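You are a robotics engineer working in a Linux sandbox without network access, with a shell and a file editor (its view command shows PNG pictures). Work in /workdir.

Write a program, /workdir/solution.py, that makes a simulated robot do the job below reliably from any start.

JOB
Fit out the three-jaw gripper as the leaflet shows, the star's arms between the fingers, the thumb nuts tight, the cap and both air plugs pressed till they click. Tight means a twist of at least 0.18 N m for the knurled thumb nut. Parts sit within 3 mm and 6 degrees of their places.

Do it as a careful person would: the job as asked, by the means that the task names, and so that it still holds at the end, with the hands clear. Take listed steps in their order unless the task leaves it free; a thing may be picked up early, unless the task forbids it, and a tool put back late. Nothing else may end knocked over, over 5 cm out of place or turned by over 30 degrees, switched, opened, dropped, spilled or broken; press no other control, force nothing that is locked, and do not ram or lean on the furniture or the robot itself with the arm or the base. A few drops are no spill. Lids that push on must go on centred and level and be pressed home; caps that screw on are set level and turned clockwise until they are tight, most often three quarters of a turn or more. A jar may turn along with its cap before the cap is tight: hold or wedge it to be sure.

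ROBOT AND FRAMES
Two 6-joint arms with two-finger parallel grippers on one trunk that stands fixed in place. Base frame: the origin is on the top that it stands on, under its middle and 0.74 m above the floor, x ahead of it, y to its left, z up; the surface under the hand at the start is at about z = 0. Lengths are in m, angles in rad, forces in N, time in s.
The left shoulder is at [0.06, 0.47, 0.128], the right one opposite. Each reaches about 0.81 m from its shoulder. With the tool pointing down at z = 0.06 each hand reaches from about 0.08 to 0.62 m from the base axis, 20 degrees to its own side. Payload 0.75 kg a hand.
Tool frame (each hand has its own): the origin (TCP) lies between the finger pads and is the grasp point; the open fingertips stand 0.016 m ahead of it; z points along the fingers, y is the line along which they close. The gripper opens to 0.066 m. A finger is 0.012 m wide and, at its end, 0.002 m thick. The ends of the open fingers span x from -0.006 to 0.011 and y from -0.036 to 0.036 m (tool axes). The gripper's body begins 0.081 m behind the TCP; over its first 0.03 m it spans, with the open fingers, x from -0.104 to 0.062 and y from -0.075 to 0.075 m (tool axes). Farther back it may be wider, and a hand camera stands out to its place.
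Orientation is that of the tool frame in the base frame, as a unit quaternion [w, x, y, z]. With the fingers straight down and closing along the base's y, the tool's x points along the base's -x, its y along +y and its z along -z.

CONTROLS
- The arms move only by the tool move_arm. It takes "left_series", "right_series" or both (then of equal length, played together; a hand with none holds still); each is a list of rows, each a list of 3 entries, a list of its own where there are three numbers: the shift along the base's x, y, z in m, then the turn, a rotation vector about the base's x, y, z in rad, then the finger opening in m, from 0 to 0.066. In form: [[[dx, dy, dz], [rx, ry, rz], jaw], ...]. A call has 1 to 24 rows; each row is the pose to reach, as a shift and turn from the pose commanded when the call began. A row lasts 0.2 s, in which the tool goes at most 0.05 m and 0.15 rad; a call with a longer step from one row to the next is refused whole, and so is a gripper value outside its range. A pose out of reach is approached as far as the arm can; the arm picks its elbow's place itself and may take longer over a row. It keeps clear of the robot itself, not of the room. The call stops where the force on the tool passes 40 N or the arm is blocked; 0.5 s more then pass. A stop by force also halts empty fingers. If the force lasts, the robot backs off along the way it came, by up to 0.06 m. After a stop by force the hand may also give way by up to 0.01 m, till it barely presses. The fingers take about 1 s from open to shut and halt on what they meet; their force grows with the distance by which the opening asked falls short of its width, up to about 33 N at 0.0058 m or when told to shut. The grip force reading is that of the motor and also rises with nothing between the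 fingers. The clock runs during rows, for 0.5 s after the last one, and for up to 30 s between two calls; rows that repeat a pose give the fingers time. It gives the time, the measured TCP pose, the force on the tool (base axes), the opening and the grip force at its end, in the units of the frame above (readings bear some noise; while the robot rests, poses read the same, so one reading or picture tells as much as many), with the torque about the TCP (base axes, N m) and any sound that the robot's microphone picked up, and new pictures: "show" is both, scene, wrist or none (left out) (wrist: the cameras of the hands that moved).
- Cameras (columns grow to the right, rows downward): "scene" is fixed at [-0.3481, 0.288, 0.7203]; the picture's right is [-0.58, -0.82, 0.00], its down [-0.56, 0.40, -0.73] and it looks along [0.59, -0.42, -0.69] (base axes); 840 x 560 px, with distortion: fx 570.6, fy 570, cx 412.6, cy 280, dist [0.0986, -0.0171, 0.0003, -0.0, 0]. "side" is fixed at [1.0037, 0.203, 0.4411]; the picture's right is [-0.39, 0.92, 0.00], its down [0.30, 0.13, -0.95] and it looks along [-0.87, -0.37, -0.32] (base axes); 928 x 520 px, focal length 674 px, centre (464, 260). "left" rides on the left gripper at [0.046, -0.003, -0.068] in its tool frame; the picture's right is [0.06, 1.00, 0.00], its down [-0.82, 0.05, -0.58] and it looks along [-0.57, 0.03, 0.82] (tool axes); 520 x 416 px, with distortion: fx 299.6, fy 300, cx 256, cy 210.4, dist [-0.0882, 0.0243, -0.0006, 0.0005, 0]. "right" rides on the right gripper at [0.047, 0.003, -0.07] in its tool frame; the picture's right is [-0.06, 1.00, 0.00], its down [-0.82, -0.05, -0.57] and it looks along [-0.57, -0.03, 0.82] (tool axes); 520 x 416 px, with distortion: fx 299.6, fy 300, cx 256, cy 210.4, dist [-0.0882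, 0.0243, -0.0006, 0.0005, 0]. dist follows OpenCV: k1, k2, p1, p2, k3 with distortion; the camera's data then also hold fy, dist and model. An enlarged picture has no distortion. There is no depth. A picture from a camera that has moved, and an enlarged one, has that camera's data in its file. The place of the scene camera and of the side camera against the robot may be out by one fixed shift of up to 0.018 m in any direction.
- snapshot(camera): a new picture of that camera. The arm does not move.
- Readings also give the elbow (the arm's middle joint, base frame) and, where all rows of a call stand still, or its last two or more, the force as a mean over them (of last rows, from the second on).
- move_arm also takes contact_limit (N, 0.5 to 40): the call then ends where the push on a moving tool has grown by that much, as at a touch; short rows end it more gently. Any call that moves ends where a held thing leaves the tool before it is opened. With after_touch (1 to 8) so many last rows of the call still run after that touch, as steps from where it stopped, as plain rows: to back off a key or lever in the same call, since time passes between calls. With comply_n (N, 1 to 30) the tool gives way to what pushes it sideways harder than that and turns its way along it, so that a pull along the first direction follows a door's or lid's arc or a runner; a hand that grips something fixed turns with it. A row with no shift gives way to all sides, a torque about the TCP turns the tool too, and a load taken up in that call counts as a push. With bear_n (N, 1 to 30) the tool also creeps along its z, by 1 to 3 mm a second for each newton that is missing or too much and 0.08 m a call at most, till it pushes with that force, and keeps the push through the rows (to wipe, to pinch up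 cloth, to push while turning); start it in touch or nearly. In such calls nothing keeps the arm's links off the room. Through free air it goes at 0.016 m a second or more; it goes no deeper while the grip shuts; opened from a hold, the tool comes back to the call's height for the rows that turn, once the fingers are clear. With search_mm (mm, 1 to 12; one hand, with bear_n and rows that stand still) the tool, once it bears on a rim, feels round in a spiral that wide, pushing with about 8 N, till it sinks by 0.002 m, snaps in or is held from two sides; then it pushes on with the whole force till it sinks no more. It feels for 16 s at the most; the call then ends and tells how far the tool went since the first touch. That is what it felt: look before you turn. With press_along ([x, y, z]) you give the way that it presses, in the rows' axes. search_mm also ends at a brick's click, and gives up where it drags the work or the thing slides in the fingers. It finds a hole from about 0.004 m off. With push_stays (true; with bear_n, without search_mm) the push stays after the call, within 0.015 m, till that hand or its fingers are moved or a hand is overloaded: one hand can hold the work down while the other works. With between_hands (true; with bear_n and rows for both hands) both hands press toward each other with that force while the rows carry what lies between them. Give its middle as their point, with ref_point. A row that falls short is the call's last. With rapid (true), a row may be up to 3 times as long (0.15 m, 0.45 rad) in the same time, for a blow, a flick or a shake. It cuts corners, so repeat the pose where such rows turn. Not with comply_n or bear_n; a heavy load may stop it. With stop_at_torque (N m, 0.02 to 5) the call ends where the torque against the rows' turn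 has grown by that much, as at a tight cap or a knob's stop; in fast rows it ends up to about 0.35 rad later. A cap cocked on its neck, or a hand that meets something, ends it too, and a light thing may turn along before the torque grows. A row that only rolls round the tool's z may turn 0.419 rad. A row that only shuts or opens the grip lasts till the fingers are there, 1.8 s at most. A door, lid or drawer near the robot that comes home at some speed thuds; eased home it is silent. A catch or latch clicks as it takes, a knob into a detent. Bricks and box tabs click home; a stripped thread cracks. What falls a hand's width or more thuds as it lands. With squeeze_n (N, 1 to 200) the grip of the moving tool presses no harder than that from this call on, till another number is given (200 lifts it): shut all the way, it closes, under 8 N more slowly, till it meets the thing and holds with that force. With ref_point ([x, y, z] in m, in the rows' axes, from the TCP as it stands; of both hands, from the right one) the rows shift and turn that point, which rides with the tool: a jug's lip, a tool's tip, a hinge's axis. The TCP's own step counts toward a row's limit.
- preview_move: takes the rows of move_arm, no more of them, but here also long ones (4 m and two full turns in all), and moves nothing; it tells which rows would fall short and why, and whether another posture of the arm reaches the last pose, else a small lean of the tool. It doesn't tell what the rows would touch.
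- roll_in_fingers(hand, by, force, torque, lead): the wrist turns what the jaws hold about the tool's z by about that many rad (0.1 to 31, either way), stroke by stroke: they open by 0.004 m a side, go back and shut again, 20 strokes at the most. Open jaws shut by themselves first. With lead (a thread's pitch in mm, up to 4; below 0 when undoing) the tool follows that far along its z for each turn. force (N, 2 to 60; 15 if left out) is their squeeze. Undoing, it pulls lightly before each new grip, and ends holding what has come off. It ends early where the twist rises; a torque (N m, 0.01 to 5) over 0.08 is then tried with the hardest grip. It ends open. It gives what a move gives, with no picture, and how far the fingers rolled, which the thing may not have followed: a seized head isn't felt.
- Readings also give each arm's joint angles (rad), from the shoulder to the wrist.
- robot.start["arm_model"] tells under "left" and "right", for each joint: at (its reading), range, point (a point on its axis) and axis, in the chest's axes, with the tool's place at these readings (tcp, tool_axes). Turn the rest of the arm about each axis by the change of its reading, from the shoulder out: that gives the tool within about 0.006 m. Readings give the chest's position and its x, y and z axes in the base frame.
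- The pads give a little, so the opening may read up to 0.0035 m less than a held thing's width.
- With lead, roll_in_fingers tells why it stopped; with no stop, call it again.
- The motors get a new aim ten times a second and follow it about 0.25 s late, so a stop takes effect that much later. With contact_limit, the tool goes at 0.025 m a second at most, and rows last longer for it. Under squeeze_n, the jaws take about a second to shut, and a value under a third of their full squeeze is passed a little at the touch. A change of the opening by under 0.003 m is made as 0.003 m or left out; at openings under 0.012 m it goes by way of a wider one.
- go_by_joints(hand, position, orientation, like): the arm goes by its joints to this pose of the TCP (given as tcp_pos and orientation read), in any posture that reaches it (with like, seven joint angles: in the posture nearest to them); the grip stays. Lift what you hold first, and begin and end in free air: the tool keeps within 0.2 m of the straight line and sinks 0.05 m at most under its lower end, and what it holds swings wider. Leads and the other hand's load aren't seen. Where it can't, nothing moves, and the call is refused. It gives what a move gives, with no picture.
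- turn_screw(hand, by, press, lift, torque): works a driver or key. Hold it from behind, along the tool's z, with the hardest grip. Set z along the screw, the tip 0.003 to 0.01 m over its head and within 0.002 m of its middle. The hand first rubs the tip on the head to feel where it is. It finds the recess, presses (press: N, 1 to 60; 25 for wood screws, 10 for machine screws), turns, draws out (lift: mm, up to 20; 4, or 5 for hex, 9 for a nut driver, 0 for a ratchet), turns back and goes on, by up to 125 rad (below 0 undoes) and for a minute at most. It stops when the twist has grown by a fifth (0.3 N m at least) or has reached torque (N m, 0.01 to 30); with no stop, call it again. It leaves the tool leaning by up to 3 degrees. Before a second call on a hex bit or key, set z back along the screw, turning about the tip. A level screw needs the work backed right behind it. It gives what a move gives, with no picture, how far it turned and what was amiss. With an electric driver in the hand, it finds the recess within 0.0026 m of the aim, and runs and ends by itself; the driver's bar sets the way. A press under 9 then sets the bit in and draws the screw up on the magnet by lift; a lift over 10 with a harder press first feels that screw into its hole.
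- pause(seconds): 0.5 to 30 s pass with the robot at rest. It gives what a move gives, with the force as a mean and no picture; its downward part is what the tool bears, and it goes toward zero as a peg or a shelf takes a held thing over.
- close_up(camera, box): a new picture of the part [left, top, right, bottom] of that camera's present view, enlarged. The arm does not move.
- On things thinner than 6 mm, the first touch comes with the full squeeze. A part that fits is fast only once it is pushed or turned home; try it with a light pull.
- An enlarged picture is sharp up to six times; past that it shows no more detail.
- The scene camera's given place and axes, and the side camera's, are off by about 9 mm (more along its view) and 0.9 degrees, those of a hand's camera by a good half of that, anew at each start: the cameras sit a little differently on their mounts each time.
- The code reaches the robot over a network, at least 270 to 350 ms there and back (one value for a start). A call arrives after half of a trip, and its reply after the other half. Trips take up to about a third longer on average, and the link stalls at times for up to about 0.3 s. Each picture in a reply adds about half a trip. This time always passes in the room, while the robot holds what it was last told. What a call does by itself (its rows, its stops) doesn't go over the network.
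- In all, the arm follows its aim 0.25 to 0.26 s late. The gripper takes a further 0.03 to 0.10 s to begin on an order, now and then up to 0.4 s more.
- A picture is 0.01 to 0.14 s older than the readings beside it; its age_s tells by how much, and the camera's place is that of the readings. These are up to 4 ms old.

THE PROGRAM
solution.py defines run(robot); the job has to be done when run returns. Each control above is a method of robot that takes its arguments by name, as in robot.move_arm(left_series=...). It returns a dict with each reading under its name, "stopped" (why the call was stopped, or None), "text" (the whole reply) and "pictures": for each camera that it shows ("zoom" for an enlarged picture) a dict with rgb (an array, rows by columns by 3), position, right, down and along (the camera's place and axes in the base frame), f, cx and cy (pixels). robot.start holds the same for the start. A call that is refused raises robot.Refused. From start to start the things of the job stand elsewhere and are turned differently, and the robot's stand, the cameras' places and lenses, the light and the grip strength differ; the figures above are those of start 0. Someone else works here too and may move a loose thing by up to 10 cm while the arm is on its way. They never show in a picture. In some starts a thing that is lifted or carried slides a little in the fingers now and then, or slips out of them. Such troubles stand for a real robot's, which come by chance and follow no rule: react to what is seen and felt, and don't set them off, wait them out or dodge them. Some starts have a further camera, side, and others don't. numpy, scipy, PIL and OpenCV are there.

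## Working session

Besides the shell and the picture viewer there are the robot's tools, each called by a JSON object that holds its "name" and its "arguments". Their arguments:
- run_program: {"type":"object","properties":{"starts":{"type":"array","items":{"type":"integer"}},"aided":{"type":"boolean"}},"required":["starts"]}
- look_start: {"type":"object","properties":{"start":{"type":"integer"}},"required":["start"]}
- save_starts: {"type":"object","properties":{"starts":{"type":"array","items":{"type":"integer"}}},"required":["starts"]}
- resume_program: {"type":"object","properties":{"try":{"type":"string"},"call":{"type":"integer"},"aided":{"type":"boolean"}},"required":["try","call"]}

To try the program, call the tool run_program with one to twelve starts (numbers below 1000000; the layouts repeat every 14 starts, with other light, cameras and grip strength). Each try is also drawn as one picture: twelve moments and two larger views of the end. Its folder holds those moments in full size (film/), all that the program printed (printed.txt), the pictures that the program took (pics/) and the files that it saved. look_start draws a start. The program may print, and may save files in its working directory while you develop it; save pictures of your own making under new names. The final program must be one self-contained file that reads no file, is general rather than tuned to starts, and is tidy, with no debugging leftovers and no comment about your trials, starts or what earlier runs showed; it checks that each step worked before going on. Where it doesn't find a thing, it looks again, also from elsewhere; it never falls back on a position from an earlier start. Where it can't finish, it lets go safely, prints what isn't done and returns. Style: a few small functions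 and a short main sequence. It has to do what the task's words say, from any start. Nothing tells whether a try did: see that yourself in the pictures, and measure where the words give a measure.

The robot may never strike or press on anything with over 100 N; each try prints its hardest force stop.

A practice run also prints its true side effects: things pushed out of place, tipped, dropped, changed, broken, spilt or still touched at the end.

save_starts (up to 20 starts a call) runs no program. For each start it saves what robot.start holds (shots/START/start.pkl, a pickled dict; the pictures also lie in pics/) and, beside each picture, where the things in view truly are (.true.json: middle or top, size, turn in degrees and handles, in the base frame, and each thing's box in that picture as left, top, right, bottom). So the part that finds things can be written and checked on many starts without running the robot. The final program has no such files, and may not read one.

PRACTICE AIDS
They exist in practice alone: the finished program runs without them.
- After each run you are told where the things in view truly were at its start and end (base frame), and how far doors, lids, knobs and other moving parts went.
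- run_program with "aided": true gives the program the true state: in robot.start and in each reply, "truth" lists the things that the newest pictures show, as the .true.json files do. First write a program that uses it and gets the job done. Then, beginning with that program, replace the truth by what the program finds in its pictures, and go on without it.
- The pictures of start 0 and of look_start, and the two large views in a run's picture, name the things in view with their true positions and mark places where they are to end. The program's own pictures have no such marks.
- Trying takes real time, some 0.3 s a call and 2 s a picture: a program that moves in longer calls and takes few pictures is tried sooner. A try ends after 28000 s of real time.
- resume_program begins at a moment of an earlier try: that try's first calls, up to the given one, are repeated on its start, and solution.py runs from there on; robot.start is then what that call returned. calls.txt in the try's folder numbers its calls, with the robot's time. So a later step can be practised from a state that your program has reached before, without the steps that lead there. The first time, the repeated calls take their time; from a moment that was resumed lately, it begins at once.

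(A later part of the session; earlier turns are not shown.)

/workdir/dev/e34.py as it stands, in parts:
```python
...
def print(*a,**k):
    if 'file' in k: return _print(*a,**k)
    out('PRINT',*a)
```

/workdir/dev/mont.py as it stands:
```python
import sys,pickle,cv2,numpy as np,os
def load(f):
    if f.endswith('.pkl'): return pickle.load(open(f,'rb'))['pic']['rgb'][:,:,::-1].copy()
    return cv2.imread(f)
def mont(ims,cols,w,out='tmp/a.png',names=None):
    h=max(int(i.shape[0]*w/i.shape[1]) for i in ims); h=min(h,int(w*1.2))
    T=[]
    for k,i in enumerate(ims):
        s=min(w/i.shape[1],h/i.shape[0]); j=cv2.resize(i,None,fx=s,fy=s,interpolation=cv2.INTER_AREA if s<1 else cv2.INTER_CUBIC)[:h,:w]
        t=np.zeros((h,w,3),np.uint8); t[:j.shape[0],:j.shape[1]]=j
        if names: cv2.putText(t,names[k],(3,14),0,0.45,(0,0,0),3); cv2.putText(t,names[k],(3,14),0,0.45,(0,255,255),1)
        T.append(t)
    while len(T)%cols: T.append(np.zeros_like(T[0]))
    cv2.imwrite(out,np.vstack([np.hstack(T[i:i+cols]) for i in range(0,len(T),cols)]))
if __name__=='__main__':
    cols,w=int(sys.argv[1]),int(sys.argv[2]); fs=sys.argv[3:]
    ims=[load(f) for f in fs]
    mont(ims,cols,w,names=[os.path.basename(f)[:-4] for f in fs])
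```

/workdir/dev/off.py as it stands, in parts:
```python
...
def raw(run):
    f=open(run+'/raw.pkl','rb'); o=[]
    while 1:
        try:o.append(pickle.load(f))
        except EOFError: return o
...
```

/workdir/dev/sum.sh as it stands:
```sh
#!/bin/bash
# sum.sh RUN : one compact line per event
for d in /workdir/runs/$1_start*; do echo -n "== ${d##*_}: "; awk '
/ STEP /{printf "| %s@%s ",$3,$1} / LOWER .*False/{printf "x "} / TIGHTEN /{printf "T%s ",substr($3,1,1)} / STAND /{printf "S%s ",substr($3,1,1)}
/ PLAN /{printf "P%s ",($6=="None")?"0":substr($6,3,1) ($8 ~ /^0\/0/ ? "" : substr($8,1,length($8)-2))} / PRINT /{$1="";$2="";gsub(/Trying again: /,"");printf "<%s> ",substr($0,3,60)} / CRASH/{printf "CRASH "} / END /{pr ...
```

{"name": "run_program", "arguments": {"starts": [57,58,60,69,70,71,72,73,74,75], "aided": true}}

```text
start 57: the program ran to its end; ended at 1668 s after 891 calls; force stops 0; side effects: none; picture: runs/030_start57/film.png
truly, at the start (base frame, m): green spring middle [0.26, 0.273, 0.009], turned 1.0 degrees; pusher star middle [-0.094, -0.088, 0.006], turned 104.0 degrees; gripper finger middle [0.218, -0.185, 0.015], turned 139.0 degrees; gripper finger middle [0.06, -0.207, 0.015], turned -30.0 degrees; gripper finger middle [0.114, -0.306, 0.015], turned 169.0 degrees; red cap middle [0.426, -0.002, 0.019], turned 32.0 degrees; knurled thumb nut middle [0.347, 0.05, 0.027], turned 98.0 degrees; knurled thumb nut middle [0.401, 0.057, 0.027], turned 98.0 degrees; knurled thumb nut middle [0.456, 0.065, 0.027], turned 98.0 degrees; blue air plug middle [0.107, 0.136, 0.027], turned 163.0 degrees; blue air plug middle [0.122, 0.184, 0.027], turned 163.0 degrees; parts board middle [0.405, 0.03, 0.01], turned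 8.0 degrees; plug holder middle [0.115, 0.16, 0.013], turned 73.0 degrees
truly, at the end (base frame, m): green spring middle [0.158, -0.03, 0.092], turned -25.0 degrees; pusher star middle [0.161, -0.023, 0.107], turned 164.0 degrees; gripper finger middle [0.12, 0.007, 0.106], turned 135.0 degrees; gripper finger middle [0.213, -0.018, 0.106], turned 15.0 degrees; gripper finger middle [0.145, -0.086, 0.106], turned -105.0 degrees; red cap middle [0.159, -0.032, 0.121], turned 1.0 degrees; knurled thumb nut middle [0.226, -0.014, 0.118], turned 16.0 degrees; knurled thumb nut middle [0.11, 0.017, 0.118], turned 17.0 degrees; knurled thumb nut middle [0.141, -0.098, 0.118], turned 43.0 degrees; blue air plug middle [0.199, -0.1, 0.076], turned 151.0 degrees; blue air plug middle [0.227, -0.071, 0.076], turned 166.0 degrees; plug holder middle [0.115, 0.163, 0.013], turned 73.0 degrees; parts board middle [0.404, 0.03, 0.01], turned 7.0 degrees

start 58: the program ran to its end; ended at 1608 s after 871 calls; force stops 0; side effects: none; picture: runs/030_start58/film.png
truly, at the start (base frame, m): green spring middle [0.116, -0.118, 0.009], turned 45.0 degrees; pusher star middle [0.059, -0.266, 0.006], turned 95.0 degrees; gripper finger middle [0.221, -0.188, 0.015], turned -163.0 degrees; gripper finger middle [0.29, -0.123, 0.015], turned -175.0 degrees; gripper finger middle [0.231, -0.317, 0.015], turned 172.0 degrees; red cap middle [0.217, 0.206, 0.019], turned 59.0 degrees; knurled thumb nut middle [0.148, 0.161, 0.027], turned 155.0 degrees; knurled thumb nut middle [0.172, 0.211, 0.027], turned 155.0 degrees; knurled thumb nut middle [0.195, 0.26, 0.027], turned 155.0 degrees; blue air plug middle [0.019, 0.179, 0.027], turned 171.0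 degrees; blue air plug middle [0.027, 0.229, 0.027], turned 171.0 degrees; parts board middle [0.197, 0.199, 0.01], turned 65.0 degrees; plug holder middle [0.023, 0.204, 0.013], turned 81.0 degrees
truly, at the end (base frame, m): green spring middle [0.134, -0.012, 0.092], turned 16.0 degrees; pusher star middle [0.144, -0.01, 0.107], turned 90.0 degrees; gripper finger middle [0.079, -0.01, 0.106], turned 180.0 degrees; gripper finger middle [0.163, 0.038, 0.106], turned 60.0 degrees; gripper finger middle [0.163, -0.058, 0.106], turned -60.0 degrees; red cap middle [0.135, -0.01, 0.121], turned 33.0 degrees; knurled thumb nut middle [0.169, -0.07, 0.118], turned 116.0 degrees; knurled thumb nut middle [0.17, 0.05, 0.118], turned 115.0 degrees; knurled thumb nut middle [0.066, -0.01, 0.118], turned 148.0 degrees; blue air plug middle [0.211, -0.03, 0.076], turned -99.0 degrees; blue air plug middle [0.211, 0.01, 0.076], turned -96.0 degrees; parts board middle [0.197, 0.2, 0.01], turned 64.0 degrees; plug holder middle [0.024, 0.206, 0.013], turned 81.0 degrees
Trying again: the spring is no longer there.

start 60: the program ran to its end; ended at 1681 s after 946 calls; force stops 0; side effects: none; picture: runs/030_start60/film.png
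truly, at the start (base frame, m): green spring middle [0.327, 0.326, 0.013], turned -147.0 degrees; pusher star middle [0.101, -0.13, 0.006], turned 66.0 degrees; gripper finger middle [0.278, -0.057, 0.015], turned -160.0 degrees; gripper finger middle [0.221, -0.121, 0.015], turned 54.0 degrees; gripper finger middle [0.273, -0.265, 0.015], turned -169.0 degrees; red cap middle [0.306, 0.23, 0.019], turned -170.0 degrees; knurled thumb nut middle [0.261, 0.166, 0.027], turned -170.0 degrees; knurled thumb nut middle [0.251, 0.22, 0.027], turned -170.0 degrees; knurled thumb nut middle [0.242, 0.275, 0.027], turned -170.0 degrees; blue air plug middle [0.018, 0.261, 0.027], turned 166.0 degrees; blue air plug middle [0.03, 0.309, 0.027], turned 166.0 degrees; parts board middle [0.279, 0.225, 0.01], turned 100.0 degrees; plug holder middle [0.024, 0.285, 0.013], turned 76.0 degrees
truly, at the end (base frame, m): green spring middle [0.134, 0.04, 0.092], turned 60.0 degrees; pusher star middle [0.144, 0.04, 0.107], turned 91.0 degrees; gripper finger middle [0.163, -0.008, 0.106], turned -60.0 degrees; gripper finger middle [0.163, 0.088, 0.106], turned 60.0 degrees; gripper finger middle [0.079, 0.04, 0.106], turned 180.0 degrees; red cap middle [0.135, 0.04, 0.121], turned 160.0 degrees; knurled thumb nut middle [0.17, -0.02, 0.118], turned 150.0 degrees; knurled thumb nut middle [0.17, 0.1, 0.118], turned 104.0 degrees; knurled thumb nut middle [0.066, 0.04, 0.118], turned 113.0 degrees; blue air plug middle [0.211, 0.02, 0.076], turned -88.0 degrees; blue air plug middle [0.211, 0.06, 0.076], turned -84.0 degrees; parts board middle [0.278, 0.227, 0.01], turned 100.0 degrees; plug holder middle [0.024, 0.287, 0.013], turned 76.0 degrees

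start 69: the program ran to its end; ended at 1599 s after 864 calls; force stops 0; side effects: none; picture: runs/030_start69/film.png
truly, at the start (base frame, m): green spring middle [0.254, 0.206, 0.009], turned 92.0 degrees; pusher star middle [0.157, -0.19, 0.006], turned 140.0 degrees; gripper finger middle [0.287, -0.145, 0.015], turned 57.0 degrees; gripper finger middle [0.265, -0.213, 0.015], turned 175.0 degrees; gripper finger middle [0.283, -0.269, 0.015], turned -167.0 degrees; red cap middle [0.201, 0.22, 0.019], turned -97.0 degrees; knurled thumb nut middle [0.124, 0.153, 0.027], turned 177.0 degrees; knurled thumb nut middle [0.126, 0.208, 0.027], turned 177.0 degrees; knurled thumb nut middle [0.148, 0.263, 0.027], turned 141.0 degrees; blue air plug middle [0.007, 0.155, 0.027], turned 170.0 degrees; blue air plug middle [0.016, 0.204, 0.027], turned 170.0 degrees; parts board middle [0.154, 0.207, 0.01], turned 87.0 degrees
truly, at the end (base frame, m): green spring middle [0.134, -0.009, 0.092], turned 51.0 degrees; pusher star middle [0.144, -0.01, 0.107], turned 90.0 degrees; gripper finger middle [0.163, 0.038, 0.106], turned 60.0 degrees; gripper finger middle [0.079, -0.01, 0.106], turned 180.0 degrees; gripper finger middle [0.163, -0.058, 0.106], turned -60.0 degrees; red cap middle [0.135, -0.01, 0.121], turned -112.0 degrees; knurled thumb nut middle [0.066, -0.01, 0.118], turned 139.0 degrees; knurled thumb nut middle [0.17, 0.05, 0.118], turned 129.0 degrees; knurled thumb nut middle [0.17, -0.07, 0.118], turned 29.0 degrees; blue air plug middle [0.211, 0.01, 0.076], turned -97.0 degrees; blue air plug middle [0.211, -0.03, 0.076], turned -144.0 degrees; parts board middle [0.153, 0.208, 0.01], turned 87.0 degrees; plug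 holder middle [0.011, 0.18, 0.013], turned 80.0 degrees

start 70: the program ran to its end; ended at 1954 s after 1093 calls; force stops 0; side effects: none; picture: runs/030_start70/film.png
truly, at the start (base frame, m): green spring middle [0.323, -0.043, 0.009], turned 29.0 degrees; pusher star middle [-0.08, -0.138, 0.006], turned 93.0 degrees; gripper finger middle [0.239, -0.225, 0.015], turned 115.0 degrees; gripper finger middle [0.067, -0.192, 0.015], turned 172.0 degrees; gripper finger middle [0.015, -0.294, 0.015], turned 179.0 degrees; red cap middle [0.405, 0.039, 0.019], turned 114.0 degrees; knurled thumb nut middle [0.332, 0.067, 0.027], turned 114.0 degrees; knurled thumb nut middle [0.382, 0.09, 0.027], turned 114.0 degrees; knurled thumb nut middle [0.432, 0.113, 0.027], turned 114.0 degrees; blue air plug middle [0.095, 0.187, 0.027], turned 136.0 degrees; blue air plug middle [0.129, 0.223, 0.027], turned 136.0 degrees; parts board middle [0.394, 0.065, 0.01], turned 24.0 degrees; plug holder middle [0.112, 0.205, 0.013], turned 46.0 degrees
truly, at the end (base frame, m): green spring middle [0.159, -0.033, 0.092], turned 59.0 degrees; pusher star middle [0.165, -0.038, 0.107], turned 44.0 degrees; gripper finger middle [0.213, -0.018, 0.106], turned 15.0 degrees; gripper finger middle [0.145, -0.086, 0.106], turned -105.0 degrees; gripper finger middle [0.12, 0.007, 0.106], turned 135.0 degrees; red cap middle [0.159, -0.032, 0.121], turned 15.0 degrees; knurled thumb nut middle [0.226, -0.014, 0.118], turned 18.0 degrees; knurled thumb nut middle [0.11, 0.017, 0.118], turned 2.0 degrees; knurled thumb nut middle [0.141, -0.098, 0.118], turned 43.0 degrees; blue air plug middle [0.227, -0.071, 0.076], turned -120.0 degrees; blue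 air plug middle [0.199, -0.1, 0.076], turned -172.0 degrees; plug holder middle [0.11, 0.205, 0.013], turned 44.0 degrees; parts board middle [0.392, 0.066, 0.01], turned 25.0 degrees
Trying again: the spring is no longer there.

start 71: the program ran to its end; ended at 1880 s after 1038 calls; force stops 0; side effects: none; picture: runs/030_start71/film.png
truly, at the start (base frame, m): green spring middle [0.26, 0.273, 0.009], turned 1.0 degrees; pusher star middle [-0.094, -0.088, 0.006], turned 104.0 degrees; gripper finger middle [0.218, -0.185, 0.015], turned 139.0 degrees; gripper finger middle [0.06, -0.207, 0.015], turned -30.0 degrees; gripper finger middle [0.114, -0.306, 0.015], turned 169.0 degrees; red cap middle [0.426, -0.002, 0.019], turned 32.0 degrees; knurled thumb nut middle [0.347, 0.05, 0.027], turned 98.0 degrees; knurled thumb nut middle [0.401, 0.057, 0.027], turned 98.0 degrees; knurled thumb nut middle [0.456, 0.065, 0.027], turned 98.0 degrees; blue air plug middle [0.107, 0.136, 0.027], turned 163.0 degrees; blue air plug middle [0.122, 0.184, 0.027], turned 163.0 degrees; parts board middle [0.405, 0.03, 0.01], turned 8.0 degrees; plug holder middle [0.115, 0.16, 0.013], turned 73.0 degrees
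truly, at the end (base frame, m): green spring middle [0.158, -0.032, 0.092], turned -29.0 degrees; pusher star middle [0.165, -0.038, 0.107], turned 46.0 degrees; gripper finger middle [0.12, 0.007, 0.106], turned 135.0 degrees; gripper finger middle [0.213, -0.018, 0.106], turned 15.0 degrees; gripper finger middle [0.145, -0.086, 0.106], turned -105.0 degrees; red cap middle [0.159, -0.032, 0.121], turned 3.0 degrees; knurled thumb nut middle [0.226, -0.014, 0.118], turned 17.0 degrees; knurled thumb nut middle [0.11, 0.017, 0.118], turned 7.0 degrees; knurled thumb nut middle [0.141, -0.098, 0.118], turned 39.0 degrees; blue air plug middle [0.199, -0.1, 0.076], turned 153.0 degrees; blue air plug middle [0.227, -0.071, 0.076], turned 167.0 degrees; plug holder middle [0.114, 0.161, 0.013], turned 73.0 degrees; parts board middle [0.405, 0.03, 0.01], turned 7.0 degrees
Trying again: the right arm stopped in row 7 (right hand): the held thing left the tool; the commanded pose is now the measured one.
Trying again: the right arm refused: row 1 steps farther than a row can; nothing moved.
Trying again: the right arm refused: row 1 steps farther than a row can; nothing moved.
Trying again: the fingers met something beside the cap.

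start 72: the program ran to its end; ended at 1540 s after 850 calls; force stops 0; side effects: none; picture: runs/030_start72/film.png
truly, at the start (base frame, m): green spring middle [0.116, -0.118, 0.009], turned 45.0 degrees; pusher star middle [0.059, -0.266, 0.006], turned 95.0 degrees; gripper finger middle [0.221, -0.188, 0.015], turned -163.0 degrees; gripper finger middle [0.29, -0.123, 0.015], turned -175.0 degrees; gripper finger middle [0.231, -0.317, 0.015], turned 172.0 degrees; red cap middle [0.217, 0.206, 0.019], turned 59.0 degrees; knurled thumb nut middle [0.148, 0.161, 0.027], turned 155.0 degrees; knurled thumb nut middle [0.172, 0.211, 0.027], turned 155.0 degrees; knurled thumb nut middle [0.195, 0.26, 0.027], turned 155.0 degrees; blue air plug middle [0.019, 0.179, 0.027], turned 171.0 degrees; blue air plug middle [0.027, 0.229, 0.027], turned 171.0 degrees; parts board middle [0.197, 0.199, 0.01], turned 65.0 degrees; plug holder middle [0.023, 0.204, 0.013], turned 81.0 degrees
truly, at the end (base frame, m): green spring middle [0.135, -0.011, 0.092], turned 50.0 degrees; pusher star middle [0.144, -0.01, 0.107], turned 90.0 degrees; gripper finger middle [0.079, -0.01, 0.106], turned 180.0 degrees; gripper finger middle [0.163, 0.038, 0.106], turned 60.0 degrees; gripper finger middle [0.163, -0.058, 0.106], turned -60.0 degrees; red cap middle [0.135, -0.01, 0.121], turned 44.0 degrees; knurled thumb nut middle [0.169, -0.07, 0.118], turned 106.0 degrees; knurled thumb nut middle [0.17, 0.05, 0.118], turned 99.0 degrees; knurled thumb nut middle [0.066, -0.01, 0.118], turned 143.0 degrees; blue air plug middle [0.211, -0.03, 0.076], turned -95.0 degrees; blue air plug middle [0.211, 0.01, 0.076], turned -99.0 degrees; parts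 board middle [0.196, 0.2, 0.01], turned 64.0 degrees; plug holder middle [0.024, 0.205, 0.013], turned 81.0 degrees

start 73: the program ran to its end; ended at 1817 s after 981 calls; force stops 0; side effects: none; picture: runs/030_start73/film.png
truly, at the start (base frame, m): green spring middle [0.071, 0.285, 0.009], turned -165.0 degrees; pusher star middle [0.013, -0.252, 0.006], turned 123.0 degrees; gripper finger middle [0.056, -0.143, 0.015], turned -176.0 degrees; gripper finger middle [0.186, -0.203, 0.015], turned -167.0 degrees; gripper finger middle [0.197, -0.33, 0.015], turned -162.0 degrees; red cap middle [0.299, 0.15, 0.019], turned -171.0 degrees; knurled thumb nut middle [0.256, 0.115, 0.027], turned 174.0 degrees; knurled thumb nut middle [0.262, 0.169, 0.027], turned 174.0 degrees; knurled thumb nut middle [0.268, 0.224, 0.027], turned 174.0 degrees; blue air plug middle [0.166, 0.234, 0.027], turned -157.0 degrees; blue air plug middle [0.147, 0.28, 0.027], turned -157.0 degrees; parts board middle [0.29, 0.166, 0.01], turned 84.0 degrees; plug holder middle [0.157, 0.257, 0.013], turned 113.0 degrees
truly, at the end (base frame, m): green spring middle [0.135, -0.008, 0.092], turned -165.0 degrees; pusher star middle [0.144, -0.01, 0.107], turned 91.0 degrees; gripper finger middle [0.163, -0.058, 0.106], turned -60.0 degrees; gripper finger middle [0.163, 0.038, 0.106], turned 60.0 degrees; gripper finger middle [0.079, -0.01, 0.106], turned -180.0 degrees; red cap middle [0.135, -0.01, 0.121], turned 163.0 degrees; knurled thumb nut middle [0.066, -0.01, 0.118], turned 167.0 degrees; knurled thumb nut middle [0.17, 0.05, 0.118], turned 107.0 degrees; knurled thumb nut middle [0.17, -0.07, 0.118], turned -31.0 degrees; blue air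 plug middle [0.211, -0.03, 0.076], turned -98.0 degrees; blue air plug middle [0.211, 0.01, 0.076], turned -100.0 degrees; plug holder middle [0.155, 0.258, 0.013], turned 113.0 degrees; parts board middle [0.288, 0.166, 0.01], turned 83.0 degrees
Trying again: the left arm stopped in row 4 (left hand): the held thing left the tool; the commanded pose is now the measured one.
Trying again: the left arm stopped in row 6 (left hand): the held thing left the tool; the commanded pose is now the measured one.

start 74: the program ran to its end; ended at 1670 s after 944 calls; force stops 0; side effects: none; picture: runs/030_start74/film.png
truly, at the start (base frame, m): green spring middle [0.327, 0.326, 0.013], turned -147.0 degrees; pusher star middle [0.101, -0.13, 0.006], turned 66.0 degrees; gripper finger middle [0.278, -0.057, 0.015], turned -160.0 degrees; gripper finger middle [0.221, -0.121, 0.015], turned 54.0 degrees; gripper finger middle [0.273, -0.265, 0.015], turned -169.0 degrees; red cap middle [0.306, 0.23, 0.019], turned -170.0 degrees; knurled thumb nut middle [0.261, 0.166, 0.027], turned -170.0 degrees; knurled thumb nut middle [0.251, 0.22, 0.027], turned -170.0 degrees; knurled thumb nut middle [0.242, 0.275, 0.027], turned -170.0 degrees; blue air plug middle [0.018, 0.261, 0.027], turned 166.0 degrees; blue air plug middle [0.03, 0.309, 0.027], turned 166.0 degrees; parts board middle [0.279, 0.225, 0.01], turned 100.0 degrees; plug holder middle [0.024, 0.285, 0.013], turned 76.0 degrees
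truly, at the end (base frame, m): green spring middle [0.134, 0.04, 0.092], turned 60.0 degrees; pusher star middle [0.144, 0.04, 0.107], turned 90.0 degrees; gripper finger middle [0.163, -0.008, 0.106], turned -60.0 degrees; gripper finger middle [0.162, 0.088, 0.106], turned 60.0 degrees; gripper finger middle [0.079, 0.04, 0.106], turned 180.0 degrees; red cap middle [0.135, 0.04, 0.121], turned 160.0 degrees; knurled thumb nut middle [0.066, 0.04, 0.118], turned 120.0 degrees; knurled thumb nut middle [0.17, 0.1, 0.118], turned 108.0 degrees; knurled thumb nut middle [0.17, -0.02, 0.118], turned -89.0 degrees; blue air plug middle [0.211, 0.02, 0.076], turned -84.0 degrees; blue air plug middle [0.211, 0.06, 0.076], turned -119.0 degrees; parts board middle [0.277, 0.227, 0.01], turned 100.0 degrees; plug holder middle [0.024, 0.287, 0.013], turned 76.0 degrees
Trying again: the left arm stopped in row 4 (left hand): the held thing left the tool; the commanded pose is now the measured one.

start 75: the program ran to its end; ended at 1802 s after 1003 calls; force stops 0; side effects: none; picture: runs/030_start75/film.png
truly, at the start (base frame, m): green spring middle [0.016, 0.219, 0.009], turned 91.0 degrees; pusher star middle [0.1, -0.197, 0.006], turned 135.0 degrees; gripper finger middle [0.208, -0.084, 0.015], turned 159.0 degrees; gripper finger middle [0.288, -0.176, 0.015], turned 152.0 degrees; gripper finger middle [0.257, -0.293, 0.015], turned -74.0 degrees; red cap middle [0.353, 0.18, 0.019], turned -147.0 degrees; knurled thumb nut middle [0.336, 0.104, 0.027], turned -147.0 degrees; knurled thumb nut middle [0.306, 0.15, 0.027], turned -147.0 degrees; knurled thumb nut middle [0.276, 0.196, 0.027], turned -147.0 degrees; blue air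 plug middle [0.132, 0.28, 0.027], turned 145.0 degrees; blue air plug middle [0.161, 0.32, 0.027], turned 145.0 degrees; parts board middle [0.329, 0.165, 0.01], turned 123.0 degrees; plug holder middle [0.147, 0.3, 0.013], turned 55.0 degrees
truly, at the end (base frame, m): green spring middle [0.185, 0.042, 0.092], turned 90.0 degrees; pusher star middle [0.194, 0.04, 0.107], turned 90.0 degrees; gripper finger middle [0.213, -0.008, 0.106], turned -60.0 degrees; gripper finger middle [0.213, 0.088, 0.106], turned 60.0 degrees; gripper finger middle [0.13, 0.04, 0.106], turned 180.0 degrees; red cap middle [0.185, 0.04, 0.121], turned -173.0 degrees; knurled thumb nut middle [0.116, 0.04, 0.118], turned -162.0 degrees; knurled thumb nut middle [0.219, -0.02, 0.118], turned -162.0 degrees; knurled thumb nut middle [0.22, 0.1, 0.118], turned -147.0 degrees; blue air plug middle [0.261, 0.02, 0.076], turned -126.0 degrees; blue air plug middle [0.261, 0.06, 0.076], turned -168.0 degrees; plug holder middle [0.146, 0.301, 0.013], turned 54.0 degrees; parts board middle [0.326, 0.167, 0.01], turned 122.0 degrees
Trying again: the star is no longer there.
Trying again: the left arm stopped in row 7 (left hand): the held thing left the tool; the commanded pose is now the measured one.
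```

```bash
cd /workdir && dev/sum.sh 030 | sed -E 's/T0 //g; s/@[0-9]+//g' | cut -c1-700; for d in runs/030_start*; do echo ${d##*_}; grep CHECK $d/out.txt; done
```

```text
== start57: | spring Pl | star Pr10/10 | cap Pl10/10 | finger Pr | finger Pr10/10 | finger Pr | nut Pl10/10 Sr Sr | nut Pl10/10 Sl Sl | nut Pl20/20 Sr Sr | plug Pl10/10 | plug Pl10/10 END 891 2454
== start58: | spring Pr10/10 <the spring is no longer there.> Pr | star Pr | cap Pl | finger Pr10/10 | finger Pr | finger Pr | nut Pl Sl Sl | nut Pl Sr Sr | nut Pl10/10 Sr Sr | plug Pl x | plug Pl END 871 2241
== start60: | spring Pl18/20 | star Pr | cap Pl | finger Pr10/10 | finger Pr | finger Pr | nut Pl Sl Sl | nut Pl Sl Sl | nut Pl10/10 Sr Sr | plug Pl | plug Pl END 946 2475
== start69: | spring Pl | star Pr | cap Pl | finger Pr10/10 | finger Pr | finger Pr | nut Pl Sl Sl | nut Pl10/10 Sr Sr | nut Pl10/10 Sr Sr | plug Pl10/10 | plug Pl END 864 2323
== start70: | spring Pr <the spring is no longer there.> Pr | star Pr10/10 | cap Pl | finger Pr | finger Pr x | finger Pr | nut Pl10/10 Sr Sr | nut Pl Sl Sl | nut Pl20/20 Sr Sr | plug Pl10/10 | plug Pl10/10 END 1093 2897
== start71: | spring Pl | star Pr10/10 <the right arm stopped in row 7 (right hand): the held thing > Pr10/10 <the right arm refused: row 1 steps farther than a row can; n> <the right arm refused: row 1 steps farther than a row can; n> Pr | cap Pr10/10 <the fingers met something beside the cap.> Pl10/10 | finger Pr x | finger Pr10/10 | finger Pr | nut Pl10/10 Sr Sr | nut Pl10/10 Sl Sl | nut Pl20/20 Sr Sr | plug Pr10/10 | plug Pl10/10 END 1036 2837
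== start72: | spring Pr10/10 | star Pr | cap Pl | finger Pr10/10 | finger Pr | finger Pr | nut Pl Sl Sl | nut Pl Sr Sr | nut Pl10/10 Sr Sr | plug Pl | plug Pl END 850 2192
== start73: | spring Pl | star Pr10/10 | cap Pl | finger Pr10/10 | finger Pr | finger Pr | nut Pl <the left arm stopped in row 4 (left hand): the held thing le> Pl Sl Sl | nut Pl Sr Sr | nut P0 P0 Pl50/40 <the left arm stopped in row 6 (left hand): the held thing le> Pl34/40 Sr Sr | plug Pl | plug Pl END 981 2613
== start74: | spring Pl18/20 | star Pr | cap Pl | finger Pr10/10 | finger Pr | finger Pr | nut Pl Sl Sl | nut Pl <the left arm stopped in row 4 (left hand): the held thing le> Pl Sl Sl | nut Pl40/50 Sr Sr | plug Pl | plug Pl x END 944 2405
== start75: | spring Pl | star Pr <the star is no longer there.> Pr | cap Pl | finger Pr10/10 | finger Pr | finger Pr20/20 x | nut Pl Sl Sl | nut Pl x Sl Sl | nut Pl10/10 <the left arm stopped in row 7 (left hand): the held thing le> Pl10/10 Sr Sr | plug Pl x | plug Pl x END 1003 2560
start57
488 CHECK [21.0, 17.0, 16.0] grip 33.1 [0.09 0.14 0.35 0.46 0.18 0.06 0.21 0.46]
631 CHECK [20.0, 19.0, 17.0] grip 33.4 [0.41 0.31 0.16 0.26 0.41 0.37 0.38 0.29]
787 CHECK [44.0, 44.0, 43.0] grip 32.6 [0.28 0.19 0.13 0.26 0.22 0.19 0.05 0.28]
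start58
444 CHECK [120.0, 116.0, 115.0] grip 32.7 [0.32 0.43 0.45 0.35 0.23 0.36 0.42 0.4 ]
612 CHECK [151.0, 149.0, 148.0] grip 33.2 [0.36 0.38 0.3  0.15 0.26 0.45 0.38 0.28]
745 CHECK [119.0, 118.0, 116.0] grip 33.7 [0.2  0.45 0.44 0.39 0.24 0.4  0.39 0.43]
start60
542 CHECK [104.0, 104.0, 104.0] grip 33.4 [0.2  0.13 0.16 0.25 0.28 0.15 0.11 0.24]
704 CHECK [115.0, 114.0, 113.0] grip 33.4 [0.12 0.27 0.38 0.36 0.22 0.26 0.38 0.34]
861 CHECK [157.0, 154.0, 150.0] grip 32.5 [0.44 0.33 0.23 0.18 0.45 0.48 0.48 0.25]
start69
460 CHECK [131.0, 130.0, 129.0] grip 33.5 [0.34 0.22 0.08 0.21 0.32 0.23 0.12 0.14]
640 CHECK [144.0, 139.0, 139.0] grip 33.0 [0.11 0.32 0.38 0.42 0.1  0.13 0.29 0.4 ]
771 CHECK [32.0, 30.0, 29.0] grip 33.0 [0.35 0.42 0.35 0.3  0.28 0.4  0.45 0.21]
start70
527 CHECK [24.0, 18.0, 18.0] grip 33.1 [0.11 0.29 0.42 0.51 0.18 0.04 0.22 0.43]
768 CHECK [4.0, 3.0, 2.0] grip 33.0 [0.12 0.08 0.3  0.44 0.16 0.11 0.28 0.49]
959 CHECK [45.0, 44.0, 43.0] grip 32.9 [0.34 0.43 0.37 0.21 0.24 0.51 0.44 0.3 ]
start71
609 CHECK [20.0, 18.0, 17.0] grip 33.1 [0.14 0.11 0.39 0.4  0.19 0.11 0.22 0.34]
771 CHECK [12.0, 8.0, 7.0] grip 32.5 [0.23 0.39 0.45 0.48 0.12 0.27 0.41 0.42]
935 CHECK [41.0, 40.0, 39.0] grip 33.5 [0.38 0.18 0.28 0.32 0.4  0.18 0.26 0.44]
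start72
452 CHECK [102.0, 100.0, 99.0] grip 33.0 [0.41 0.15 0.24 0.32 0.27 0.2  0.16 0.07]
619 CHECK [147.0, 146.0, 143.0] grip 32.8 [0.22 0.34 0.36 0.26 0.2  0.3  0.44 0.41]
757 CHECK [107.0, 107.0, 106.0] grip 33.1 [0.15 0.17 0.26 0.38 0.22 0.14 0.24 0.42]
start73
466 CHECK [110.0, 108.0, 107.0] grip 33.0 [0.14 0.07 0.29 0.43 0.18 0.11 0.28 0.44]
671 CHECK [170.0, 169.0, 167.0] grip 32.6 [0.04 0.16 0.3  0.38 0.17 0.06 0.31 0.51]
885 CHECK [-22.0, -27.0, -31.0] grip 32.6 [0.42 0.43 0.37 0.27 0.46 0.49 0.5  0.25]
start74
444 CHECK [112.0, 109.0, 108.0] grip 32.4 [0.16 0.2  0.37 0.46 0.17 0.06 0.33 0.46]
681 CHECK [122.0, 121.0, 120.0] grip 32.9 [0.42 0.41 0.33 0.19 0.35 0.46 0.42 0.19]
832 CHECK [-83.0, -88.0, -89.0] grip 33.0 [0.41 0.42 0.42 0.29 0.37 0.45 0.44 0.32]
start75
508 CHECK [-144.0, -146.0, -147.0] grip 33.4 [0.5  0.43 0.25 0.31 0.41 0.31 0.29 0.19]
691 CHECK [-160.0, -162.0, -162.0] grip 32.9 [0.15 0.17 0.37 0.51 0.13 0.08 0.27 0.52]
869 CHECK [-161.0, -162.0, -162.0] grip 32.8 [0.19 0.17 0.29 0.37 0.11 0.18 0.24 0.31]
```

```bash
cd /workdir && n=$(grep -m1 -n 'held thing left' runs/030_start71/out.txt | cut -d: -f1); tail -n +$((n-3)) runs/030_start71/out.txt | head -44 | sed -E 's/\[0\.[0-9, .]*\]//; s/ +/ /g' | cut -c1-230
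```

```text
140 . r 4 t342 [-165.2 -223.5 21.7] [-9.8 0.4] F tz0.03 w161 gap 29.0 
141 . r 1 t343 [-165.3 -223.7 18.3] [-9.6 0.4] F [ 0.4 -2.1 3.3] tz0.03 w161 gap 29.0 
142 . r 1 t344 [-165.6 -224.1 18. ] [-9.7 0.2] F [ 1. -2.8 7.5] tz0.04 w161 gap 12.9 
143 . r 7 t347 [-166.2 -224.3 51.6] [-9.4 -0. ] F [ 1.4 -2.2 -1.3] tz-0.05 w162 gap 0.0 stopped in row 7 (right hand): the held thing left the tool; the comma 
143 PRINT Trying again: the right arm stopped in row 7 (right hand): the held thing left the tool; the commanded pose is now the measured one.
144 . r 1 t348 [-166.2 -224.2 51.6] [-9.4 -0. ] F [ 0.7 -2.3 0.2] tz0.02 w162 gap 17.8 
145 . r 8 t351 [-168.6 -223.7 96.4] [-9.4 -0.2] F [ 0.3 0.5 -6. ] tz-0.04 w162 gap 17.8 
146 . r 24 t357 [ -55. -186.8 218.1] [-8.7 -1.2] F [-2. 9.4 2.1] tz-0.05 w113 gap 66.1 
147 . r 24 t362 [ 13.8 -53.8 219.2] [-2.4 -1.6] F [ -3.5 -10. -5.7] tz-0.02 w26 gap 66.1 
148 . r 9 t365 [ 22.7 -9.4 218. ] [ 0.5 -1.7] F [ -4.7 -12.1 -6.6] tz-0.06 w3 gap 66.1 
149 . r 0 t366 [ 22.8 -9.1 217. ] [ 0.5 -1.8] F [-0.7 0.2 2.9] tz0.00 w3 gap 66.1 
150 trim [-0.8 1.4 -0.1] [ 0.2 0. -0. ]
151 SIGHT star 0.08 0 [ 3.4 -1.3 -1.7] [-3.1 1.5 -1.5]
152 . r 24 t373 [ 88.2 -160.5 297.6] [-0.3 -2.1] F [2.8 7. 6.5] tz0.02 w5 gap 66.1 
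153 . r 4 t375 [ 99.4 -186.9 298.7] [ 0.7 -1.2] F [1.9 7.8 5.6] tz0.01 w5 gap 66.1 
154 SCAN ['finger', 'finger', 'cap', 'finger', 'plug', 'plug', 'nut', 'nut', 'nut']
155 . r 12 t378 [ 212.4 -151.8 301. ] [ 0.1 -0.8] F [-4.2 -3. -3.8] tz0.00 w6 gap 66.1 
156 SCAN ['finger', 'finger', 'cap', 'finger', 'plug', 'plug', 'nut', 'nut', 'nut']
157 . r 13 t383 [ 186.6 -244. 302.4] [ 0.2 -0.5] F [3.6 5.5 5.9] tz0.01 w5 gap 66.1 
158 SCAN ['finger', 'finger', 'cap', 'finger', 'plug', 'plug', 'nut', 'nut', 'nut']
159 . r 22 t388 [ 313.1 -157.6 226. ] [-0.5 -1.3] F [5.4 2.9 3.5] tz0.03 w5 gap 66.1 
160 . l 21 t394 [-236.3 162.8 302.2] [-0.7 0.5] F [ 0.4 6.3 -5.4] tz0.04 w1 gap 65.8 
161 SCAN ['finger', 'finger', 'cap', 'finger', 'plug', 'plug', 'nut', 'nut', 'nut']
162 . l 13 t398 [-198.8 273.2 302.3] [-1.1 0.1] F [-3.5 3.3 -4.7] tz0.05 w1 gap 65.8 
163 SCAN ['finger', 'finger', 'cap', 'finger', 'plug', 'plug', 'nut', 'nut', 'nut']
164 . l 13 t402 [-287.8 242.2 304.1] [-0.8 0.4] F [ 4.1 -4.9 5.5] tz-0.02 w1 gap 65.8 
165 SCAN ['finger', 'finger', 'cap', 'finger', 'plug', 'plug', 'nut', 'nut', 'nut']
166 . l 19 t407 [-85.3 173. 300.7] [-0.8 0.4] F [-3.7 7.8 -7.8] tz0.02 w1 gap 65.8 
167 SCAN ['finger', 'finger', 'cap', 'finger', 'plug', 'plug', 'nut', 'nut', 'nut']
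168 . l 15 t412 [-243.4 43.6 297.1] [-0.8 1.3] F [-1.8 -8.6 5.2] tz-0.05 w1 gap 65.8 
170 RECOG star [-161. -223. 18.] [-146.1 -228.2 0. ] lean 0 yaw 59 
170 SCAN ['finger', 'finger', 'cap', 'finger', 'plug', 'plug', 'nut', 'nut', 'nut', 'star']
171 . l 24 t420 [-213.1 370.6 295. ] [-0.7 -0.2] F [-4.8 2. -6.4] tz-0.01 w1 gap 65.8 
172 . l 5 t422 [-208.6 372.6 225.6] [-1.4 -0.5] F [ 6.3 -3. 3.7] tz0.03 w1 gap 65.8 
174 PLAN star cpu 1 ('right', 'tilt 10/10', 'from', '[-146.1 -228.2 0. ] lean 0 yaw 179', 'to', '[ 0. 0. 100.4] lean 0 yaw 120')
175 . r 24 t428 [ -35.9 -220.8 223.4] [-8.3 1.4] F [ 2.2 -8.4 -4.3] tz-0.01 w6 gap 29.0 
176 . r 20 t433 [-162.8 -226.9 73. ] [-9.7 0.4] F [-0.4 2. 4.5] tz0.05 w-18 gap 29.0 
177 RECOG star [-146. -228. 6.] [-147.4 -225.4 0. ] lean 0 yaw 179 (array([-1.3, 2.8, 0. ]), array([ 0., -0., -0.]))
178 . r 2 t435 [-170.2 -225.5 43.6] [-9.8 -0. ] F [-1.4 2.6 4.8] tz0.05 w-18 gap 29.0 
179 . r 4 t437 [-174.8 -225.4 24.2] [-9.7 0.1] F [1. 0. 4.] tz0.02 w-18 gap 29.0 
180 . r 1 t438 [-175.5 -225. 21.9] [-10.2 0.2] F [-0.5 2.2 4.4] tz0.06 w-19 gap 29.0 
181 . r 1 t439 [-174.9 -225.3 19. ] [-10. 0.] F [-0.6 0. 2.5] tz0.00 w-19 gap 29.0 
182 . r 1 t440 [-175. -224.4 18.6] [-9.9 0.5] F tz0.04 w-18 gap 12.9 
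183 . r 7 t443 [-172.6 -225.9 50.2] [-9. -0.1] F [ 0.3 -0.7 -6.7] tz-0.07 w-17 gap 12.9 
```

```bash
cd /workdir && n=$(grep -m1 -n 'refused' runs/030_start71/out.txt | cut -d: -f1); tail -n +$((n-7)) runs/030_start71/out.txt | head -26 | sed -E 's/\[0\.[0-9, .]*\]//; s/ +/ /g' | cut -c1-260; grep -n 'refused' runs/030_start71/calls.txt | cut -c1-300; echo; grep -B9 'met something' runs/030_start71/out.txt | sed -E 's/\[0\.[0-9, .]*\]//; s/ +/ /g' | cut -c1-200
```

```text
179 . r 4 t437 [-174.8 -225.4 24.2] [-9.7 0.1] F [1. 0. 4.] tz0.02 w-18 gap 29.0 
180 . r 1 t438 [-175.5 -225. 21.9] [-10.2 0.2] F [-0.5 2.2 4.4] tz0.06 w-19 gap 29.0 
181 . r 1 t439 [-174.9 -225.3 19. ] [-10. 0.] F [-0.6 0. 2.5] tz0.00 w-19 gap 29.0 
182 . r 1 t440 [-175. -224.4 18.6] [-9.9 0.5] F tz0.04 w-18 gap 12.9 
183 . r 7 t443 [-172.6 -225.9 50.2] [-9. -0.1] F [ 0.3 -0.7 -6.7] tz-0.07 w-17 gap 12.9 
184 inspect 0.54 [30.3 0.8 14.1] [-0.2 0.3 0.5] [-1.6 0.8 0.4]
185 . r 24 t447 [-142.1 -216.9 191.4] [-9.1 0.4] F [-5.1 9.5 2.5] tz0.04 w-11 gap 12.9 right hand out of reach, approached as far as the arm can: row 12 (row 12: the arm would meet the robot's body; short by 0.004 m and 0.017 rad)
185 PRINT Trying again: the right arm refused: row 1 steps farther than a row can; nothing moved.
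186 . r 24 t449 [-120.2 -222.4 191. ] [-9.6 1.4] F [-3.7 9.1 0.7] tz-0.01 w-5 gap 12.9 right hand out of reach, approached as far as the arm can: row 5 (row 5: the arm would meet the robot's body; short by 0.015 m and 0.07 rad)
186 PRINT Trying again: the right arm refused: row 1 steps farther than a row can; nothing moved.
187 . r 24 t456 [149.2 63.1 197.5] [ 2.3 11. ] F [-6. -9.1 -5.2] tz0.02 w24 gap 12.9 
188 . r 11 t459 [169.7 90.7 56.6] [ 4.3 11.7] F [2.2 2.1 3.5] tz-0.05 w30 gap 12.9 
189 inspect 0.54 [30.4 0.9 15.7] [-1.7 -3. -0.5]
190 . r 6 t462 [169.7 83.6 21.5] [5.1 6.7] F [-6.3 -9.2 1. ] tz0.06 w31 gap 12.9 
191 . r 2 t463 [167.9 88.6 21.1] [4.6 6.8] F [-6.7 -9.7 1.9] tz0.09 w31 gap 12.9 
192 . r 1 t464 [167.9 89.2 19.5] [4.5 6.6] F [-6.9 -8.7 4.7] tz0.06 w31 gap 12.9 
193 . r 1 t465 [168. 91.5 18.6] [4.6 7.1] F [-5.3 -8.3 5.5] tz0.05 w31 gap 12.9 
194 . r 1 t466 [171.1 92.1 18. ] [5.2 6.9] F [-5.4 -9.3 4.8] tz0.10 w31 gap 30.8 
195 . r 8 t469 [167.8 95.9 55.6] [5.2 6.8] F [-1.2 -1.6 -6.2] tz0.00 w30 gap 31.1 
196 . r 23 t474 [ 26.1 -6.2 211.1] [ 0. -0.2] F [ 3.9 12.8 4.3] tz-0.01 w3 gap 66.1 
197 . r 0 t475 [ 26.1 -6.3 210.2] [ 0.1 -0.2] F [ 0.4 -0.2 3. ] tz0.02 w3 gap 66.1 
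198 trim [-0.7 1.3 -0.5] [ 0.2 0.1 -0. ]
199 SIGHT star 0.1 0 [ 4.4 -1.7 -0.1] [-4.2 -1.7 -0.6]
201 PLAN star cpu 0 ('right', 'tilt 0/0', 'from', '[162.9 63.9 -1.1] lean 0 yaw 80', 'to', '[ 0. 0. 100.4] lean 0 yaw 120')
202 . r 24 t484 [167.7 92. 72.3] [-0.2 -0.6] F [1.2 1.7 3.9] tz-0.01 w24 gap 29.0 
203 RECOG star [163. 65. 5.] [163.1 64. 0. ] lean 0 yaw 79 (array([0.2, 0.1, 1.1]), array([-0.1, -0.2, -0.6]))

235 . r 24 t532 [172.2 181.5 188.7] [-6.1 6.7] F [-12.5 -15.3 -6.8] tz-0.01 w-29 gap 33.9 
236 . r 6 t534 [173.2 205.2 77.1] [-6.3 7.1] F [2.2 2.5 3.1] tz0.02 w-31 gap 33.9 
237 RECOG cap [168. 210. 13.] [168.6 208. 11. ] lean 0 yaw 130 (array([ 1.9, -2. , 4.7]), array([ 0., 0., -0.]))
238 . r 2 t539 [172.4 204.4 49.8] [-6.2 7.3] F [4.3 3.4 3.8] tz0.05 w-31 gap 33.9 
239 . r 1 t540 [170.3 203.4 48.7] [-6.3 7.1] F [ -9.6 -11.1 -1.7] tz-0.03 w-31 gap 33.9 
240 . r 2 t542 [169.4 205.1 53.8] [-6.6 7.3] F [-2. -2.5 2. ] tz0.00 w-31 gap 33.9 
241 . r 4 t543 [166.7 208.9 39.5] [-6.4 7.7] F [-6.6 -6.9 2.3] tz0.03 w-31 gap 33.9 
242 . r 2 t545 [166.6 210.3 36.1] [-6.4 8. ] F [ 2. 1.7 10.3] tz0.13 w-31 gap 34.3 
243 . r 2 t546 [166.5 210.9 36.4] [-6.4 8.5] F [ 7.9 5.8 15.3] tz0.21 w-31 gap 34.3 
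243 PRINT Trying again: the fingers met something beside the cap.
```

```bash
cd /workdir/dev && python3 - <<'EOF'
from off import *
for R in sorted(glob.glob('/workdir/runs/02[2-9]_*')+glob.glob('/workdir/runs/03*')):
    try: rs=raw(R)
    except Exception: continue
    t=0
    for n,side,c,k,rep in rs:
        if c=='move_arm' and 'out of reach' in rep['text']:
            l=[x for x in rep['text'].split('\n') if 'out of reach' in x or 'stopped' in x or 'ended' in x]
            print(R[14:],n,len(k[side+'_series']),'dt %.1f'%(rep['time']-t),rep['stopped'],' | '.join(l)[50:260])
        t=rep.get('time',t)
print([x[4]['text'] for x in raw('/workdir/runs/030_start71') if x[0]==185][0][:600])
EOF
```

```text
022_start42 636 24 dt 4.4 None arm can: row 17 (row 17: the arm is stretched; short by 0.006 m and 0.017 rad)
022_start43 118 24 dt 4.1 None arm can: row 12 (row 12: the arm would meet the robot's body; short by 0.005 m and 0.017 rad)
027_start39 599 12 dt 3.3 None arm can: row 12 (row 12: the arm would meet the robot's body; short by 0.016 m and 0.0 rad)
030_start71 185 24 dt 4.1 None arm can: row 12 (row 12: the arm would meet the robot's body; short by 0.004 m and 0.017 rad)
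030_start71 186 24 dt 2.5 None arm can: row 5 (row 5: the arm would meet the robot's body; short by 0.015 m and 0.07 rad)
time: 446.8
left_tcp_pos: [0.2779, 0.383, 0.2235]
left_orientation: [0.003, 0.224, 0.974, 0.034]
left_contact_force: [1.1, -1.1, -0.4]
left_wrist_torque: [0.02, 0.04, 0.04]
left_finger_gap: 0.0658
left_grasp_force: 0.0
left_joint angles: [0.438, -0.407, 0.0, 1.991, -0.068, 1.566, -0.016]
left_elbow: [0.0021, 0.4969, 0.4272]
right_tcp_pos: [-0.1012, -0.0887, 0.1959]
right_orientation: [-0.003, 0.859, -0.502, -0.103]
right_contact_force: [-5.1, 9.5, 2.5]
right_wrist_torque: [-0.19, -0.08, 0.04]
right_finger_gap: 0.0129
right_grasp_force: 33.1
right_joint angles: [1.909, 0.077, 0.0, 1.597, 0.133,
```

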